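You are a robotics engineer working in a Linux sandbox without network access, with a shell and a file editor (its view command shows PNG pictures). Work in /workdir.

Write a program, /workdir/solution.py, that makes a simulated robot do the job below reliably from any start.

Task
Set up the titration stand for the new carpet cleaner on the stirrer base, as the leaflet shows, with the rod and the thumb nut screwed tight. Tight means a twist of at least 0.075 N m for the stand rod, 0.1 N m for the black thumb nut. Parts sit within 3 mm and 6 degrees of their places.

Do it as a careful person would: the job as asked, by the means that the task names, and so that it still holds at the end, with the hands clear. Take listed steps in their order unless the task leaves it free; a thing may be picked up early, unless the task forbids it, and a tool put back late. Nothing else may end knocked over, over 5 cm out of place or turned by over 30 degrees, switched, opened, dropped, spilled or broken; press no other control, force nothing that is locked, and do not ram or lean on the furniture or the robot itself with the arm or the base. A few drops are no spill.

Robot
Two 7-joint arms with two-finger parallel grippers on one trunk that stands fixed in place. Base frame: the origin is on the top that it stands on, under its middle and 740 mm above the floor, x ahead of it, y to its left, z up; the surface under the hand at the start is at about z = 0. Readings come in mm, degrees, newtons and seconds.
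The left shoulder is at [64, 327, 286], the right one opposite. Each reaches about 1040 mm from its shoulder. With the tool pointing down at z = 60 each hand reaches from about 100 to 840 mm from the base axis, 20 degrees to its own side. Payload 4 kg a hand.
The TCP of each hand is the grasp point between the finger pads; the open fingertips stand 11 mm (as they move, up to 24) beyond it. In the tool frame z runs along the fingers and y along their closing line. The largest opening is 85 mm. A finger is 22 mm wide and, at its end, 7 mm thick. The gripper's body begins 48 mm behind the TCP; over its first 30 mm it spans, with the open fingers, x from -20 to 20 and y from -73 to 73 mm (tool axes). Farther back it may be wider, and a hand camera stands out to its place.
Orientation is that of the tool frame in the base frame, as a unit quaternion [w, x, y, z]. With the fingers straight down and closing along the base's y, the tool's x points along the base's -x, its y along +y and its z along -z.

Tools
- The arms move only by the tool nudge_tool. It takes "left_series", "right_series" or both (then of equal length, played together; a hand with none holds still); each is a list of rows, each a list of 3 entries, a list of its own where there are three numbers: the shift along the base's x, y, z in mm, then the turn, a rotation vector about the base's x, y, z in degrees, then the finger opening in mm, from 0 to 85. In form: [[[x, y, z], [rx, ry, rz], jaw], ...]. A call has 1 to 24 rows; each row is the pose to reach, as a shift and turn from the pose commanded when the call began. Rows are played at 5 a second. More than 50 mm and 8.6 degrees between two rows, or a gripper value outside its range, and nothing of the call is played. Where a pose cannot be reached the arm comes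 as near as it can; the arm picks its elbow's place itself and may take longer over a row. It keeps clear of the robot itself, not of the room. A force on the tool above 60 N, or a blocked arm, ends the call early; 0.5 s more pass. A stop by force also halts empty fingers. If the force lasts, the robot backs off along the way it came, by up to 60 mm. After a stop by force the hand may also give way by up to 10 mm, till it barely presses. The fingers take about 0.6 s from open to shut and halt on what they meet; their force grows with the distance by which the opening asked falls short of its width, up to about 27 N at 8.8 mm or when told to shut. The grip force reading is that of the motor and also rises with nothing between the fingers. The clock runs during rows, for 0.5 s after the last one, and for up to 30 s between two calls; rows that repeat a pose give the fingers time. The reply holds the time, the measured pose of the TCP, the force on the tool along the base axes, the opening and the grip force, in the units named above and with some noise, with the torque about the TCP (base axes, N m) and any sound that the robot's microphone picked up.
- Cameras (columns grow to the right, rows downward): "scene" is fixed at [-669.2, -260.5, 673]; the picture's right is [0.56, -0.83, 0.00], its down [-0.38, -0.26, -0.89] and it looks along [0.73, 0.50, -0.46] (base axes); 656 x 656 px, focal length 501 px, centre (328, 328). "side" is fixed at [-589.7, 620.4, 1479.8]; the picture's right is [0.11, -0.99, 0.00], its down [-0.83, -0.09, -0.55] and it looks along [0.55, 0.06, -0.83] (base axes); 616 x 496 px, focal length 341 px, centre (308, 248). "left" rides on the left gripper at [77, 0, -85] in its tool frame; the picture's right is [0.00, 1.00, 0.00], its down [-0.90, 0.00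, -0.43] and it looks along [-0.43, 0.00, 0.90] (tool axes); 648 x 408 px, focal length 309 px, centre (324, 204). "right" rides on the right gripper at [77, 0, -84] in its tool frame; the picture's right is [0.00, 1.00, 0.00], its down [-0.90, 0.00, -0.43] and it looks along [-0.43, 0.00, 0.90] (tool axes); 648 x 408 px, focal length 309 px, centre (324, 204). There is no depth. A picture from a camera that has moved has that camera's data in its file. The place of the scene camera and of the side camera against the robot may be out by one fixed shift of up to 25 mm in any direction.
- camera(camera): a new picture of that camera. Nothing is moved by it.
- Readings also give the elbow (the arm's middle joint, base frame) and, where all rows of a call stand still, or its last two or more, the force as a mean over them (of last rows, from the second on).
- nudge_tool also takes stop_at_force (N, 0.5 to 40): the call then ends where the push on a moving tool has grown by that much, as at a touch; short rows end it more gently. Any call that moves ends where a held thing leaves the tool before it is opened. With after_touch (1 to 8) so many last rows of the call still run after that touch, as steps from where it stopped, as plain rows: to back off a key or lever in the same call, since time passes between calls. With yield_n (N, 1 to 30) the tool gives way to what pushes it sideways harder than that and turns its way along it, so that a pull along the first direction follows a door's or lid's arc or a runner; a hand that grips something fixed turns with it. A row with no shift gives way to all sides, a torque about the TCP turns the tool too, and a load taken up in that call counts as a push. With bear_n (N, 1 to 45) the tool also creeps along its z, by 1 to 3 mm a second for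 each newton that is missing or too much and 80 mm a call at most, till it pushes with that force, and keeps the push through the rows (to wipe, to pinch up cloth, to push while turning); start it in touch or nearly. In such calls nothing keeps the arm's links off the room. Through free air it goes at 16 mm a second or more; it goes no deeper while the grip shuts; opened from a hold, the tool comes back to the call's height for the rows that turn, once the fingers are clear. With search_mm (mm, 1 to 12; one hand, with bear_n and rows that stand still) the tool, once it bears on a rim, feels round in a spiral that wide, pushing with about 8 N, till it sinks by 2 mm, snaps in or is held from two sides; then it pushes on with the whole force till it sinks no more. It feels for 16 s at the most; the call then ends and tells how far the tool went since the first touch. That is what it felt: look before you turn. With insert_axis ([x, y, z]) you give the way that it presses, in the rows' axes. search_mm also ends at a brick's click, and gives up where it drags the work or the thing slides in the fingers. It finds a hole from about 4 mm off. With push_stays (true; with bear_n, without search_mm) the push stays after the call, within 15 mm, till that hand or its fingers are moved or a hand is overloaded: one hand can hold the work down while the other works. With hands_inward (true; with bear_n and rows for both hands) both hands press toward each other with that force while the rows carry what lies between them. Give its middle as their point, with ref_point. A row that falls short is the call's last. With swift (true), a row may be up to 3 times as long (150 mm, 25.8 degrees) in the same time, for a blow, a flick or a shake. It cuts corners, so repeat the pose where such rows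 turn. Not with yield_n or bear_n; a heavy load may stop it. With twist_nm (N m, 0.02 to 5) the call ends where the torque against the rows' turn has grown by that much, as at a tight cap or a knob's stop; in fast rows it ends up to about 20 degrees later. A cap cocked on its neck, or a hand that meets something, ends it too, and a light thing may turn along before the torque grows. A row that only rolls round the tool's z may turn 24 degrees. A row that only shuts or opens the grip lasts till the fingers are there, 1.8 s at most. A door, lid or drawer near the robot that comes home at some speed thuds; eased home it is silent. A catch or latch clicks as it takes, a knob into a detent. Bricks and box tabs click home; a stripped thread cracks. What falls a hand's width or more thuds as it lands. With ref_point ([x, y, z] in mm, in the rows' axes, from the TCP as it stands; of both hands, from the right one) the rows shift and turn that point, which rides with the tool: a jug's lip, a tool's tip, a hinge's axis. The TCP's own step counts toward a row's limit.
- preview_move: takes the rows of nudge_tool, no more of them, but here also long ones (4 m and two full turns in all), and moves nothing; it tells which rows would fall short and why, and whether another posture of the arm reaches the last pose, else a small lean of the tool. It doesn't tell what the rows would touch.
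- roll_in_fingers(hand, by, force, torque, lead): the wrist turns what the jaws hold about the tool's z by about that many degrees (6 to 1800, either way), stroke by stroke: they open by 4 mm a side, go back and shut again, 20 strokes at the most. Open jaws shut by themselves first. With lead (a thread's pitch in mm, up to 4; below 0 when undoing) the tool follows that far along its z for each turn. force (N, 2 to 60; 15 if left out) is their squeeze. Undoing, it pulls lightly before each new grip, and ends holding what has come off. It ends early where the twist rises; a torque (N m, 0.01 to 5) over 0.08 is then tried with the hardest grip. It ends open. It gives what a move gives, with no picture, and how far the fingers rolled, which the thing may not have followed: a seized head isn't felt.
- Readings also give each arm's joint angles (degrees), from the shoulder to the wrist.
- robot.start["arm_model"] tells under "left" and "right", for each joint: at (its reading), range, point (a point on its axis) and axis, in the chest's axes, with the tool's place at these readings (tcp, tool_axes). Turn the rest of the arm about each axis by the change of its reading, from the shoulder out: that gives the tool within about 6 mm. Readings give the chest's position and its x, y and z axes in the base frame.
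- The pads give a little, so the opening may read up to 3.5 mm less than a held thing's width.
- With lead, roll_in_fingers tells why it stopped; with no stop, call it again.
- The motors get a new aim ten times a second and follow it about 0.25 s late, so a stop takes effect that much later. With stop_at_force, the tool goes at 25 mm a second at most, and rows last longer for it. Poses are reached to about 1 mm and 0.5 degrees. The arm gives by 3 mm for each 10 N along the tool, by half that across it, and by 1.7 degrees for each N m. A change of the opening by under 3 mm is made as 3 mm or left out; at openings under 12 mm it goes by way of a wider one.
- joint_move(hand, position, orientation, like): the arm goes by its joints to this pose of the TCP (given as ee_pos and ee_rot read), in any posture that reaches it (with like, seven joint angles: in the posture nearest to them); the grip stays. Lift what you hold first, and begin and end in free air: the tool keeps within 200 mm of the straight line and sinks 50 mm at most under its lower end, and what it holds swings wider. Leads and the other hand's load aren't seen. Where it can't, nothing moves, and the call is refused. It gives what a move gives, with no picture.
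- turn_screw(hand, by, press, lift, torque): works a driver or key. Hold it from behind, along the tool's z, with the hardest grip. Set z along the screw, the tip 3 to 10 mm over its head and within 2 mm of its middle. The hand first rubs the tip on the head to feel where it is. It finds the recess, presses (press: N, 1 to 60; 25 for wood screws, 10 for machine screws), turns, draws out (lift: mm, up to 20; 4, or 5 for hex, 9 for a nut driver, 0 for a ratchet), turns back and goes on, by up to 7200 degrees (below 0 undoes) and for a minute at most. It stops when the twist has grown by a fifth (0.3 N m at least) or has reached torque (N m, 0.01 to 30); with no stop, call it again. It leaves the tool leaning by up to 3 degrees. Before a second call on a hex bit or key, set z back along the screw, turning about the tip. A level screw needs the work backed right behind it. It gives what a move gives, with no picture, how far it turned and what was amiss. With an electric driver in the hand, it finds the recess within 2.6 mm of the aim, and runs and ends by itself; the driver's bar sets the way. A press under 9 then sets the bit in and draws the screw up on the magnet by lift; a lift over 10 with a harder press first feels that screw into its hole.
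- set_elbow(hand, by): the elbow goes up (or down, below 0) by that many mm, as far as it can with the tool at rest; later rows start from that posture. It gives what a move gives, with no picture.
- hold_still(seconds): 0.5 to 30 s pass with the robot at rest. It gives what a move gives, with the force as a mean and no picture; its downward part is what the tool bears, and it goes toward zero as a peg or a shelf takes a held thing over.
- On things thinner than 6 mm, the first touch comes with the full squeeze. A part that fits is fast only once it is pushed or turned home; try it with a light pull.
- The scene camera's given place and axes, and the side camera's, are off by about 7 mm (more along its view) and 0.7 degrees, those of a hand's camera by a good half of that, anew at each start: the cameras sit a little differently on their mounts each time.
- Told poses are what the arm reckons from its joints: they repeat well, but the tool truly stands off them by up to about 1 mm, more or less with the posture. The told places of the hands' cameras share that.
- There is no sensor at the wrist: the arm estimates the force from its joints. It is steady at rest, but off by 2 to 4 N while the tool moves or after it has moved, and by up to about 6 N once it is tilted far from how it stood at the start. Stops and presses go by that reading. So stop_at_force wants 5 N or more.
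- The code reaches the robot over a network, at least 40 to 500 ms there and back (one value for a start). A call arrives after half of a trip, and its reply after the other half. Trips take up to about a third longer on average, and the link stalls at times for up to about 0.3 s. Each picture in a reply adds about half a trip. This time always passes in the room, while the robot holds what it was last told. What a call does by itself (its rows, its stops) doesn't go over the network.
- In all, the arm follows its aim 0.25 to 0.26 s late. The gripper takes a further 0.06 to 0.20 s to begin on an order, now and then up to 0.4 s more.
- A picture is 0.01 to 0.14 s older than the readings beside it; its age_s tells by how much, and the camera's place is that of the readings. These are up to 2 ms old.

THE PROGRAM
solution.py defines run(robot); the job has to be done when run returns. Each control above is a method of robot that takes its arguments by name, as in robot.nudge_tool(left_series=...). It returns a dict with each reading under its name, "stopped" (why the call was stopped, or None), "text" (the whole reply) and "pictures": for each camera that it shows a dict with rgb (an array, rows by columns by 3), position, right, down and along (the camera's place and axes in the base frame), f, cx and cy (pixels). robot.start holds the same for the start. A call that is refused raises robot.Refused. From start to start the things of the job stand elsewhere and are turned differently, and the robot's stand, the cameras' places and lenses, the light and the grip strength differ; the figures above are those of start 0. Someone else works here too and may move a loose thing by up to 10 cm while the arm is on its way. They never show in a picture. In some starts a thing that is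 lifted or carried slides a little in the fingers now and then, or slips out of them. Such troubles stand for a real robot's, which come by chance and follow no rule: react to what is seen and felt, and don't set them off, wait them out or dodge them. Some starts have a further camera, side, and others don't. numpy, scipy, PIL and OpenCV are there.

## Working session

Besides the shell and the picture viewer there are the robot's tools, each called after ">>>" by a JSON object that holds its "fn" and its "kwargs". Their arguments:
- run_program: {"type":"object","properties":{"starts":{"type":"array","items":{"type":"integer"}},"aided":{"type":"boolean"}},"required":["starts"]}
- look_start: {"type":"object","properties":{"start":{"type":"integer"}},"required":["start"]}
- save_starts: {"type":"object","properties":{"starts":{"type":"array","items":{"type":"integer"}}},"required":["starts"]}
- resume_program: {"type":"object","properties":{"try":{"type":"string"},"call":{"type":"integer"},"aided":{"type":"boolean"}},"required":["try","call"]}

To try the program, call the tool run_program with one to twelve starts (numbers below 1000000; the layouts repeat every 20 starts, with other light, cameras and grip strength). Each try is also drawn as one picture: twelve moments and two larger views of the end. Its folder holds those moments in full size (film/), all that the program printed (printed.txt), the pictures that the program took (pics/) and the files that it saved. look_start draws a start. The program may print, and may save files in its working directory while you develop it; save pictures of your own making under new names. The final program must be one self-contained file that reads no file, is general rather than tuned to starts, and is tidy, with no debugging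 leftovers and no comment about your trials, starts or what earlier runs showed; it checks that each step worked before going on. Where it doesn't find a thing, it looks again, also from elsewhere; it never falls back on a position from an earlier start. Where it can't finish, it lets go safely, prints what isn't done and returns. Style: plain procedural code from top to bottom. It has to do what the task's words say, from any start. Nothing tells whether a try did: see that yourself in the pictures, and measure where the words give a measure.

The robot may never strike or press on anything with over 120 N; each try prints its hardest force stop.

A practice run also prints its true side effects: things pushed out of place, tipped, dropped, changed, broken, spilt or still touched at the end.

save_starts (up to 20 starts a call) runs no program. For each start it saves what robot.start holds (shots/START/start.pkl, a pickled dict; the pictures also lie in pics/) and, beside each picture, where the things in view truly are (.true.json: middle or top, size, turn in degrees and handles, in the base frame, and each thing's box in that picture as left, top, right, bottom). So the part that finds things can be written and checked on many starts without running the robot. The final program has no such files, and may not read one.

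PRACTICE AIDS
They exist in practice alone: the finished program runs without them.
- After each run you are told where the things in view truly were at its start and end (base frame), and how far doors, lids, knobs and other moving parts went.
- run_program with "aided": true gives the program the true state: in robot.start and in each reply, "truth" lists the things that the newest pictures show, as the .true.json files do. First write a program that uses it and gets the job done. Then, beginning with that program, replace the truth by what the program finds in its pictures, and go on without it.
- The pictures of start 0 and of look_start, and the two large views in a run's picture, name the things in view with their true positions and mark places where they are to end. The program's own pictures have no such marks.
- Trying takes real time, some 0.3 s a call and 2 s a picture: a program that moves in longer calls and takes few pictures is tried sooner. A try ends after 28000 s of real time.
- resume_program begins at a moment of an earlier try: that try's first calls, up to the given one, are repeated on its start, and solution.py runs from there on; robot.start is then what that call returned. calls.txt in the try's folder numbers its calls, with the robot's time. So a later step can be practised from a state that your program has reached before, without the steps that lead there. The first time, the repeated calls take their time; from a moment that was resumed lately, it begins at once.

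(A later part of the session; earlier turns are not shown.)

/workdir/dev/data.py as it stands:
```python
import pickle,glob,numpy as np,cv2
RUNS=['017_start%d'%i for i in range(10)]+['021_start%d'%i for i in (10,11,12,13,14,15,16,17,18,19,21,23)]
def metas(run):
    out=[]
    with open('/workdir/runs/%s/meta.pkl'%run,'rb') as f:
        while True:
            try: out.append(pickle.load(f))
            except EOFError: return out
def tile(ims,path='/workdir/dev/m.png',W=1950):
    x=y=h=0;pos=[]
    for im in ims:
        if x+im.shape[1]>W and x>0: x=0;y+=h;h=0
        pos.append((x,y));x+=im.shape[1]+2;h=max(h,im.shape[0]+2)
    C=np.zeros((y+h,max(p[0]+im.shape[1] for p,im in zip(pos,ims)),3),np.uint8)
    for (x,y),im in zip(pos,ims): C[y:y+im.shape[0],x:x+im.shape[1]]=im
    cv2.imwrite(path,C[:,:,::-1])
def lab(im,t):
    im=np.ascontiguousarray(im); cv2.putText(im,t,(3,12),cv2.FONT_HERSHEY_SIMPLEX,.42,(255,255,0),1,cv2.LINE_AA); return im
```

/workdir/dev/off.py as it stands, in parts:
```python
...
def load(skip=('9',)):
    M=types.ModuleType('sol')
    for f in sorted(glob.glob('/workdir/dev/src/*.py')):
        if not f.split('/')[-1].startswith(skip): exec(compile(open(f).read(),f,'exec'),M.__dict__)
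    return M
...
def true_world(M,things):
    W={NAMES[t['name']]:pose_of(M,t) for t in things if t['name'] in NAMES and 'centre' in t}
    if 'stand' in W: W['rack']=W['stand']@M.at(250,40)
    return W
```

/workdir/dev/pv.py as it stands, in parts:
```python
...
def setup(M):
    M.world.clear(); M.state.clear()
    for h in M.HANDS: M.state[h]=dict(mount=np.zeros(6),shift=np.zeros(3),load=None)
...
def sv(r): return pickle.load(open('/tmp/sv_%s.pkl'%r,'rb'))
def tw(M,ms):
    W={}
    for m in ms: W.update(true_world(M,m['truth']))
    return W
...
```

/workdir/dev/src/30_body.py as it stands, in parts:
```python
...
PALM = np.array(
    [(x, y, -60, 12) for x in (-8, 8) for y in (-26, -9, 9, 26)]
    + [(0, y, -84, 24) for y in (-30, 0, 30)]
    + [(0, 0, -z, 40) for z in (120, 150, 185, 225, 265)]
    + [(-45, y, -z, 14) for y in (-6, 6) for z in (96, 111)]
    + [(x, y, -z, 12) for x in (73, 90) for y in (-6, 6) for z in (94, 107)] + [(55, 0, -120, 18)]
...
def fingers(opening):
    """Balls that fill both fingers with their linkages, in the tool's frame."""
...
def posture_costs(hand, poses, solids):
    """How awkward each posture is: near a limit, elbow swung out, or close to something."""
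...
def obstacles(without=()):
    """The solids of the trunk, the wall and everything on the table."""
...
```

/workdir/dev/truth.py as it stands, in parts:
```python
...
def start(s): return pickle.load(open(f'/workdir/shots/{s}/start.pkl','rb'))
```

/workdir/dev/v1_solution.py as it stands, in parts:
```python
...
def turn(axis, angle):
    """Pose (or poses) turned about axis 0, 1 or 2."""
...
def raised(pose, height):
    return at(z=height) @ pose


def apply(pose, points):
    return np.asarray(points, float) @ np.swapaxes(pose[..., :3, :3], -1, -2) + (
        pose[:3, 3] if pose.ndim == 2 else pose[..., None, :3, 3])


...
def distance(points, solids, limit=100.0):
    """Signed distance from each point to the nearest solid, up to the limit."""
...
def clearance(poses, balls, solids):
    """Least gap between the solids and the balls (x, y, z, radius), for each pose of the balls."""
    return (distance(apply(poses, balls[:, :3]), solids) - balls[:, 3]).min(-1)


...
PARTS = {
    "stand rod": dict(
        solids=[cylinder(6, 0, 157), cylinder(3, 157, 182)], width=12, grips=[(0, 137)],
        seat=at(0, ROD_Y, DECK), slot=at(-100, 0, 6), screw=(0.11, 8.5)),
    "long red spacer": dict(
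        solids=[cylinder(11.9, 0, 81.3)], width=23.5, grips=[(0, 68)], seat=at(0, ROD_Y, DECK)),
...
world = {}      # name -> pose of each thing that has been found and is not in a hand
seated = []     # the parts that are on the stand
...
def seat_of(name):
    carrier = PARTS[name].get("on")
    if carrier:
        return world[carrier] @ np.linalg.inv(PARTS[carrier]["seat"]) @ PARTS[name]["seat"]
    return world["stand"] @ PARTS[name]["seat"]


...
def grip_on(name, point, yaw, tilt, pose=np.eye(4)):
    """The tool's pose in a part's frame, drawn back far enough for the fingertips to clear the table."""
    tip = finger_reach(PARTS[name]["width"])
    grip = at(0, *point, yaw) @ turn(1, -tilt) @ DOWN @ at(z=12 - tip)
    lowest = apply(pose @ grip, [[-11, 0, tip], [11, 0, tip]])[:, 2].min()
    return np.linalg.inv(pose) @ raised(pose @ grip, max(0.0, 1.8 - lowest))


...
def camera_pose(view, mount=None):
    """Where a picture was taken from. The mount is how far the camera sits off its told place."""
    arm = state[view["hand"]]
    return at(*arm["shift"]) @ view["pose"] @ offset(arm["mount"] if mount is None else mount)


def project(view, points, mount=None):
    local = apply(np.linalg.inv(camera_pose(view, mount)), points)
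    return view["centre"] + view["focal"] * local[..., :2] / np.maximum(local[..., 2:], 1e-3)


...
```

View /workdir/dev/m.png

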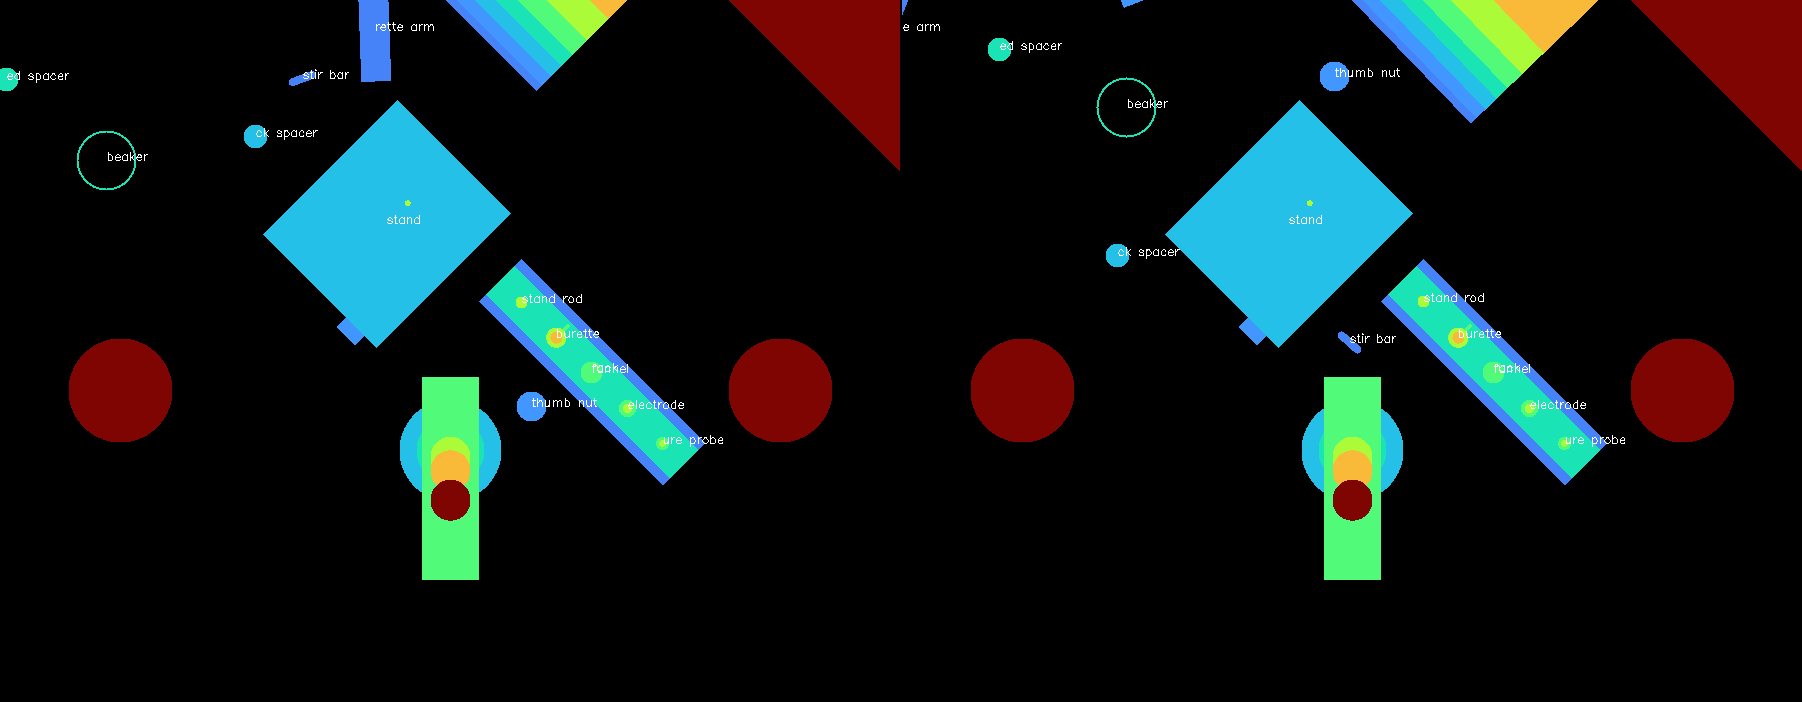

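```bash
cd /workdir/dev && cat > /tmp/w/p2.py <<'E'
import sys; sys.path.insert(0,'/workdir/dev')
from pv import *
M=load(); M.note=print
for r,name in ((RUNS[0],'thumb nut'),(RUNS[8],'stir bar')):
    setup(M); M.seated.clear(); M.world.update(tw(M,sv(r)))
    for n in M.PARTS:
        if n==name: break
        M.world[n]=M.seat_of(n); M.seated.append(n)
    part=M.PARTS[name]; start=M.world[name]; sol=M.obstacles(without=[name])
    res=[]
    for side in (0,8,-8,16,-16):
      for tilt in np.arange(-48,49,6.):
        for yaw in (np.arange(0,360,5.) if name=='thumb nut' else (0,180,10,-10,170,190,20,-20,160,200,90,270)):
            g=start@M.grip_on(name,part['grips'][0],yaw,tilt,start)@M.turn(0,side)
            w=part['width'] if yaw not in (90,270) or name!='stir bar' else 29
            jaws=np.vstack([M.fingers(w),M.fingers(w+8)])
            G=np.array([M.raised(g,h) for h in np.arange(0,120,12.)])
            gp=M.clearance(G,M.PALM,sol); gj=M.clearance(G,jaws,sol)
            gap=min(gp.min(),gj.min())
            if gap>-6:
                c=[M.posture_costs(h,G[[0,-1]],sol)[1].sum(0).min() for h in M.HANDS]
                res.append((gap,side,tilt,yaw,gp[0],gj[0],*c))
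    res.sort(reverse=True); print(name)
    for x in [x for x in res if x[1]==0][:14]: print(np.array(x))
    print('side')
    for x in [x for x in res if x[1]!=0][:6]: print(np.array(x))
E
python3 /tmp/w/p2.py
```

```text
thumb nut
[ -1.75   0.    -6.   340.    -1.75  -1.44   2.27   5.35]
[ -2.4    0.    -6.   345.    -2.4    1.84   2.44   5.76]
[ -2.51   0.   -12.   220.    -2.42  -2.51   2.      inf]
[-2.51  0.   12.   40.   -2.28 -2.51  1.24   inf]
[-3.04  0.   12.   35.   -3.04  1.62  1.23   inf]
[ -3.5    0.    -6.   355.    -3.5    9.03   2.77   5.34]
[ -3.5    0.    -6.   350.    -3.5    5.21   2.6    5.46]
[-3.5   0.   -6.   15.   -3.5  -1.29  3.36  5.53]
[-3.5   0.   -6.   10.   -3.5   3.95  3.24  5.45]
[-3.5   0.   -6.    5.   -3.5   8.51  3.09  5.37]
[-3.5   0.   -6.    0.   -3.5  13.08  2.94  5.33]
[-3.94  0.    6.   30.   -3.94  0.23  1.22   inf]
[-4.09  0.   12.   30.   -4.09  6.24  1.22   inf]
[ -4.44   0.    -6.   335.    -1.75  -4.44   2.11   4.82]
side
[  6.8   16.     0.   355.     6.8   12.56   5.      inf]
[  4.02  16.     0.   350.     4.02  10.5    7.71   6.7 ]
[  3.12 -16.     6.    20.     3.12  14.69   1.18   2.49]
[  2.29  16.     6.   355.     2.29   5.11   2.89    inf]
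[  2.29  16.     6.   350.     2.29   3.45   3.28    inf]
[ 2.29 16.    6.    0.    2.29  7.02  2.55   inf]
stir bar
[  2.53   0.   -18.     0.     5.48   5.71   3.61   2.64]
[  2.33   0.   -30.    10.     2.33   3.26    inf   3.68]
[  0.86   0.   -24.    10.     7.08   6.79    inf   3.46]
[  0.09   0.    24.   190.     0.09   6.79    inf   1.19]
[ -1.3    0.    30.   200.     1.48   0.06    inf   1.2 ]
[ -1.3    0.   -30.    20.     6.37   0.06    inf   3.98]
[ -2.31   0.   -18.   270.    -2.31   0.23   2.51   2.69]
[ -2.65   0.   -12.     0.     2.72  -0.89   2.35   2.44]
[ -2.95   0.   -18.   -10.     3.33  -2.95   2.69   2.43]
[-3.07  0.   24.   90.   -3.07 -1.3   1.19  2.36]
[ -3.09   0.   -12.   -10.     8.91  -3.09   2.17   2.3 ]
[ -3.12   0.   -36.    20.    -0.72  -3.12    inf   4.17]
[-3.34  0.   12.   90.   -1.39  0.66  1.19  1.95]
[ -3.34   0.   -12.   270.     4.38   0.66   2.36   2.12]
side
[  5.82  16.   -12.   -20.     6.25   8.73    inf   1.87]
[  5.77   8.   -18.   -10.     5.77   9.01   5.41   2.29]
[  4.75  16.   -24.   -10.     4.75   7.02    inf   2.31]
[  4.14   8.   -12.   -20.    12.88   4.14   3.11   1.98]
[  4.02   8.   -24.     0.     6.6   11.1     inf   2.55]
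[  3.88  16.   -18.   -20.     3.88   4.85    inf   2.  ]
```

```bash
cd /workdir/dev && cat > /tmp/w/p3.py <<'E'
import sys; sys.path.insert(0,'/workdir/dev')
from pv import *
M=load(); M.note=print
for r,name in ((RUNS[0],'thumb nut'),):
    setup(M); M.seated.clear(); M.world.update(tw(M,sv(r)))
    for n in M.PARTS:
        if n==name: break
        M.world[n]=M.seat_of(n); M.seated.append(n)
    part=M.PARTS[name]; start=M.world[name]; sol=M.obstacles(without=[name])
    for gz in (18,22,25):
      res=[]
      for tilt in np.arange(-24,25,3.):
        for yaw in np.arange(0,360,5.):
            g=start@M.grip_on(name,(0,gz),yaw,tilt,start)
            w=part['width']
            jaws=np.vstack([M.fingers(w),M.fingers(w+8)])
            G=np.array([M.raised(g,h) for h in np.arange(0,120,12.)])
            gp=M.clearance(G,M.PALM,sol); gj=M.clearance(G,jaws,sol)
            gap=min(gp.min(),gj.min())
            if gap>-4:
                c=[M.posture_costs(h,G[[0,-1]],sol)[1].sum(0).min() for h in M.HANDS]
                d=M.distance(M.apply(g,M.PALM[:,:3]),sol)-M.PALM[:,3]; i=d.argmin()
                res.append((gap,tilt,yaw,gp[0],gj[0],*c,*M.PALM[i],*M.apply(g,M.PALM[i,:3])))
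      res.sort(reverse=True); print(name,gz)
      for x in res[:8]: print(np.array(x).round(1))
E
python3 /tmp/w/p3.py; ls /workdir/start0/pics
```

```text
thumb nut 18
[  -0.1    9.    30.    -0.     4.     1.2    inf   73.     6.   -94.    12.   108.  -142.6  110.8]
[  -0.5    9.    35.     1.9   -0.5    1.2    inf    0.     0.  -120.    40.    60.9  -92.8  147.9]
[ -1.7  -6.  340.   -1.7  -1.4   2.3   5.3 -45.   -6.  -96.   14.   50.  -25.  120.3]
[  -2.4   -6.   345.    -2.4    1.8    2.4    5.8   73.    -6.   -94.    12.    55.3 -141.8  130.6]
[  -2.5  -12.   220.    -2.4   -2.5    2.     inf  -45.    -6.   -96.    14.    98.5 -119.4  113.8]
[  -2.5   12.    40.    -2.3   -2.5    1.2    inf    0.    30.   -84.    24.    46.2 -116.9  111.5]
[  -3.    12.    35.    -3.     1.6    1.2    inf    0.     0.  -120.    40.    66.4  -96.7  146.7]
[  -3.5   -6.   355.    -3.5    9.     2.8    5.3   73.    -6.   -94.    12.    65.7 -138.9  130.6]
thumb nut 22
[   1.3   -6.   345.     1.3    1.8    2.4    5.7   73.    -6.   -94.    12.    55.3 -141.8  134.6]
[   0.5   -6.   355.     0.5    9.2    2.7    5.3   73.    -6.   -94.    12.    65.7 -138.9  134.6]
[   0.5   -6.   350.     0.5    5.4    2.5    5.4   73.    -6.   -94.    12.    60.6 -140.6  134.6]
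[   0.5   -6.    10.     0.5    3.9    3.2    5.4   73.    -6.   -94.    12.    80.  -131.3  134.6]
[   0.5   -6.     5.     0.5    8.4    3.     5.3   73.    -6.   -94.    12.    75.5 -134.3  134.6]
[   0.5   -6.     0.     0.5   13.     2.9    5.3   73.    -6.   -94.    12.    70.7 -136.8  134.6]
[  -0.1    9.    30.    -0.1    4.     1.2    inf   73.     6.   -94.    12.   108.  -142.6  114.8]
[  -0.3   12.    35.    -0.3    3.     1.2    inf    0.     0.  -120.    40.    66.4  -96.7  150.7]
thumb nut 25
[   3.5   -6.   355.     3.5    9.2    2.7    5.2   73.    -6.   -94.    12.    65.7 -138.9  137.6]
[   3.5   -6.   350.     3.5    5.4    2.5    5.4   73.    -6.   -94.    12.    60.6 -140.6  137.6]
[   3.5   -6.    10.     3.5    3.9    3.1    5.3   73.    -6.   -94.    12.    80.  -131.3  137.6]
[   3.5   -6.     5.     3.5    8.4    3.     5.2   73.    -6.   -94.    12.    75.5 -134.3  137.6]
[   3.5   -6.     0.     3.5   13.     2.8    5.2   73.    -6.   -94.    12.    70.7 -136.8  137.6]
[  2.2  -9.  350.    2.2   8.4   3.3   6.  -45.   -6.  -96.   14.   39.3 -19.6 124.2]
[  2.2  -9.  345.    2.2   4.7   3.    5.9 -45.   -6.  -96.   14.   44.6 -19.4 124.2]
[   1.9   -6.   345.     4.1    1.9    2.3    5.6   73.    -6.   -94.    12.    55.3 -141.8  137.6]
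000_left.json
000_left.png
000_right.json
000_right.png
000_scene.json
000_scene.png
000_side.json
000_side.png
```

View /workdir/start0/pics/000_scene.png

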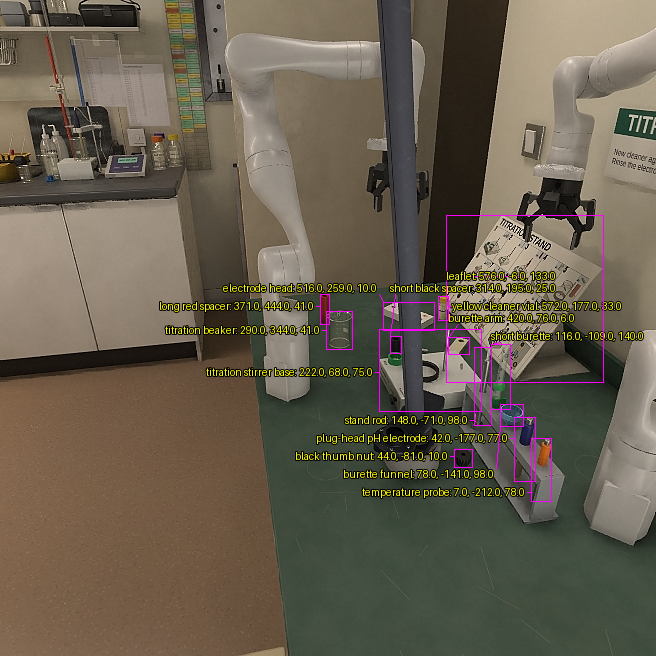

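```bash
cd /workdir/dev && cat > /tmp/w/v1.py <<'E'
import sys; sys.path.insert(0,'/tmp/w')
from b1 import *
ims=[]
for run in ['022_start1','022_start5','022_start11']:
    for m in metas(run):
        if 'vial' in m['tag'] and m['tag'].startswith(('pick','put')):
            v=setup(m); W=true_world(M,m['truth']); n=m['tag'].split(':')[1]
            if n not in W: continue
            c=M.project(v,M.apply(W[n],[0,0,33])); x,y=int(c[0]),int(c[1])
            im=m['pic']['rgb'][max(0,y-55):y+55,max(0,x-45):x+45]
            eye=M.apply(np.linalg.inv(W[n]),M.camera_pose(v)[:3,3])
            ims.append(lab(cv2.resize(im,None,fx=2.3,fy=2.3,interpolation=cv2.INTER_CUBIC),'%s az %.0f'%(m['tag'][:8],np.degrees(np.arctan2(eye[1],eye[0])))))
tile(ims,W=1900)
E
python3 /tmp/w/v1.py; ls /workdir/pics | head -30; ls /tmp/*.png | head -40
```

```text
/tmp/lay.png
```

View /workdir/dev/m.png

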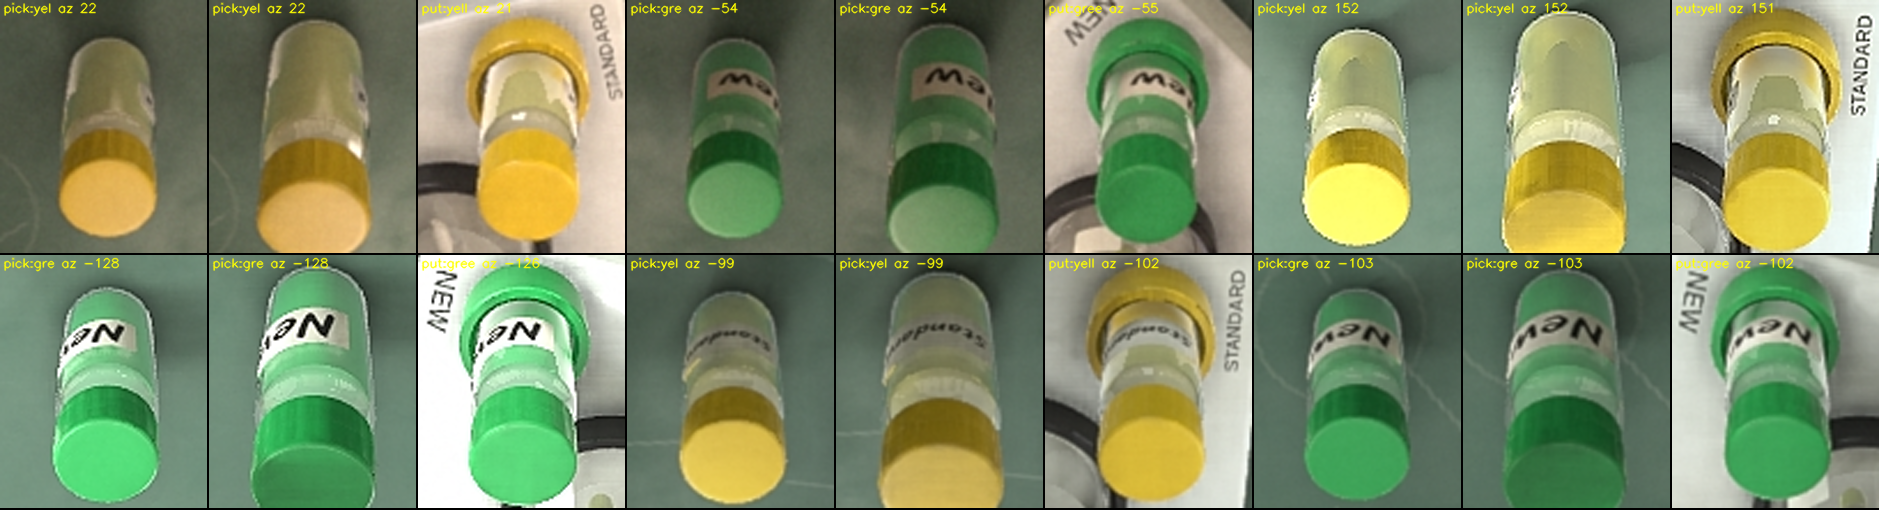

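```bash
cd /workdir; ls runs/002_start2 runs/002_start2/pics runs/003_start2 runs/003_start2/pics runs/004_start2 runs/004_start2/pics 2>/dev/null | head -90; cat dev/rect.py
```

```text
runs/002_start2:
calls.txt
film
film.png
leaf0.png
leaf1.png
leaf2.png
leaf3.png
leaf4.png
leaf5.png
leaf6.png
leaf7.png
leaf8.png
leaf9.png
pics
printed.txt
solution.py

runs/002_start2/pics:
000_left.json
000_left.png
000_right.json
000_right.png
000_scene.json
000_scene.png
000_side.json
000_side.png
002_left.json
002_left.png
004_left.json
004_left.png
007_left.json
007_left.png
009_left.json
009_left.png
011_left.json
011_left.png
014_left.json
014_left.png
016_left.json
016_left.png
018_left.json
018_left.png
021_left.json
021_left.png
023_left.json
023_left.png

runs/003_start2:
calls.txt
film
film.png
pics
printed.txt
solution.py

runs/003_start2/pics:
000_left.json
000_left.png
000_right.json
000_right.png
000_scene.json
000_scene.png
000_side.json
000_side.png
003_right.json
003_right.png

runs/004_start2:
calls.txt
film
film.png
pics
printed.txt
solution.py
v0.png
v1.png
v10.png
v2.png
v3.png
v4.png
v5.png
v6.png
v7.png
v8.png
v9.png

runs/004_start2/pics:
000_left.json
000_left.png
import sys; sys.path.insert(0,'/workdir/dev')
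from fitparts import *
cl,cr=np.load('/workdir/dev/cal2.npy')
def side(v,cal,c,z0,z1,w,s=4):
    # rectify onto the vertical plane through c facing the camera
    e=campose(v,cal)[0]; d=e[:2]-c; d/=np.linalg.norm(d); t=np.array([-d[1],d[0]])
    a,z=np.meshgrid(np.arange(-w,w,1/s),np.arange(z1,z0,-1/s))
    P=np.stack([c[0]+a*t[0],c[1]+a*t[1],z],-1); px=proj(v,cal,P.reshape(-1,3)).reshape(*a.shape,2).astype(np.float32)
    im=cv2.remap(v['rgb'],px[...,0],px[...,1],cv2.INTER_CUBIC)[:,:,::-1].copy()
    for zz in range(int(z0//10+1)*10,int(z1),10):
        y=int((z1-zz)*s); cv2.line(im,(0,y),(8,y),(0,255,255),1); cv2.putText(im,str(zz),(9,y+4),0,.35,(0,255,255))
    for aa in range(-w//5*5,w,5): cv2.line(im,(int((aa+w)*s),0),(int((aa+w)*s),12 if aa==0 else 6),(0,255,255),1)
    return im
if __name__=='__main__':
    ims=[side(OLD[5],cr,np.array([355,-245.]),0,230,22),side(OLD[5],cr,np.array([355,-295.]),0,230,22),side(V[34],cr,np.array([355,-295.]),0,230,22),side(V[29],cr,np.array([355,-295.]),0,230,22)]
    ims+=[side(V[34],cr,np.array([355,y]),0,160,24) for y in(-345.,-395.,-445.)]
    ims+=[side(V[20],cl,np.array([365,334.]),-15,125,42)]
    ims+=[side(V[k],cl,np.array(c),-15,85,20,5) for k,c in[(19,[373,264.]),(20,[373,264.]),(21,[373,264.]),(22,[373,264.]),(23,[373,264.]),(20,[355,405.]),(22,[355,405.]),(23,[355,405.]),(24,[355,405.])]]
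    tile(ims)
```

```bash
cd /workdir/dev; cat > /tmp/w/l1.py <<'E'
import sys; sys.path.insert(0,'/workdir/dev')
from data import *
ims=[cv2.resize(cv2.imread('/workdir/runs/002_start2/leaf%d.png'%i)[:,:,::-1],None,fx=.55,fy=.55) for i in range(10)]
print(ims[0].shape)
tile([lab(im,str(i)) for i,im in enumerate(ims)],W=1900)
E
python3 /tmp/w/l1.py
```

```text
(224, 356, 3)
```

View /workdir/dev/m.png

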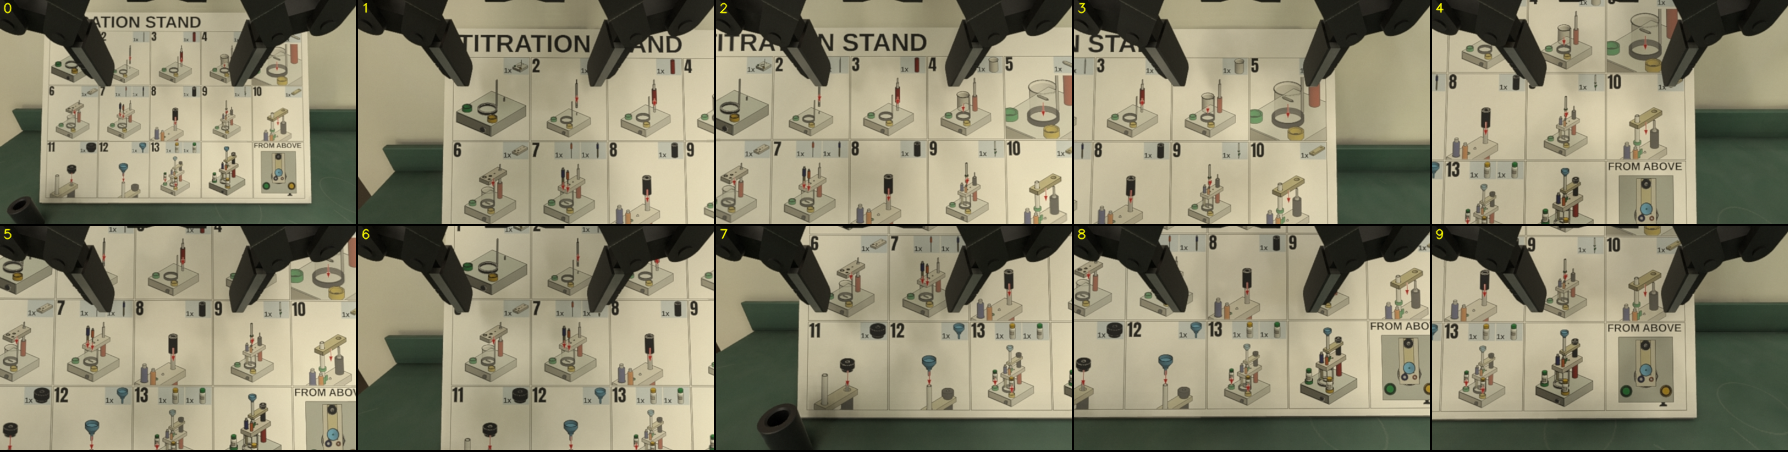

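```bash
cd /workdir/dev && cat > /tmp/w/k1.py <<'E'
import sys; sys.path.insert(0,'/tmp/w')
from b1 import *
for run in ['022_start1','022_start5','022_start11','025_start2','025_start5','025_start16','025_start19','024_start1','024_start2','024_start5']:
    o=[]
    try: ms=metas(run)
    except Exception as e: continue
    for m in ms:
        if m['load'] and m['load'][0]=='beaker':
            W=true_world(M,m['truth'])
            if 'beaker' not in W: continue
            g=np.linalg.inv(W['beaker'])@m['tool']
            o.append('%.0f(%.1f) op%.1f z%.0f'%(np.degrees(np.arctan2(g[1,1],g[0,1])),np.degrees(np.arctan2(g[1,1],g[0,1]))%15,m['opening'],g[2,3]))
    print(run,' | '.join(o))
for run in ['022_start1','022_start5','022_start11']:
    print(run,[ (l.split()[2]+l.split()[3][:5], [x for x in l.split() if x[:2] in('0.','na')][0]) for l,p in zip(open('/workdir/runs/%s/log.txt'%run).readlines()[1:],open('/workdir/runs/%s/log.txt'%run).readlines()) if 'SEAT' in p and 'recognise' in l])
E
python3 /tmp/w/k1.py
```

```text
022_start1 -44(0.6) op60.5 z77 | -44(0.6) op60.5 z77 | -45(0.3) op60.5 z76
022_start5 44(14.3) op60.4 z76 | 44(14.2) op60.4 z76 | 44(14.3) op60.4 z76
022_start11 -44(0.6) op60.5 z77 | -44(0.6) op60.5 z78 | -41(3.6) op59.8 z77
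025_start2 -46(14.5) op60.5 z77 | -46(14.3) op60.5 z78 | -45(0.1) op60.5 z77
025_start5 44(14.2) op60.4 z77 | 44(14.2) op60.4 z77 | 44(14.3) op60.4 z77
025_start16 -44(0.7) op60.3 z77 | -40(4.7) op60.0 z95 | -40(5.0) op60.0 z94 | -40(5.0) op60.0 z94 | -44(0.8) op60.3 z77 | -44(0.8) op60.3 z77 | -42(2.7) op60.0 z77
025_start19 43(13.0) op60.4 z77 | 43(13.0) op60.4 z77 | 43(13.3) op60.4 z77
022_start1 [('standrod', '0.93'), ('longred', '0.78'), ('beaker0.62', '0.62'), ('stirbar', '0.41'), ('electrodehead', '0.82'), ('temperatureprobe', '0.78'), ('pHelect', '0.76'), ('shortblack', '0.75'), ('burette0.85', '0.85'), ('burettearm', '0.87'), ('thumbnut', '0.68'), ('funnel0.93', '0.93'), ('yellowvial', '0.87'), ('greenvial', '0.80')]
022_start5 [('standrod', '0.88'), ('longred', '0.75'), ('beaker0.76', '0.76'), ('stirbar', '0.19'), ('electrodehead', '0.78'), ('temperatureprobe', '0.87'), ('pHelect', '0.76'), ('shortblack', '0.83'), ('burette0.86', '0.86'), ('burettearm', '0.84'), ('thumbnut', '0.65'), ('funnel0.92', '0.92'), ('yellowvial', '0.86'), ('greenvial', '0.89')]
022_start11 [('standrod', '0.89'), ('longred', '0.77'), ('beaker0.58', '0.58'), ('stirbar', '0.30'), ('electrodehead', '0.84'), ('temperatureprobe', '0.68'), ('pHelect', '0.70'), ('shortblack', '0.82'), ('burette0.87', '0.87'), ('burettearm', '0.85'), ('thumbnut', '0.61'), ('funnel0.93', '0.93'), ('yellowvial', '0.86'), ('greenvial', '0.86')]
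```

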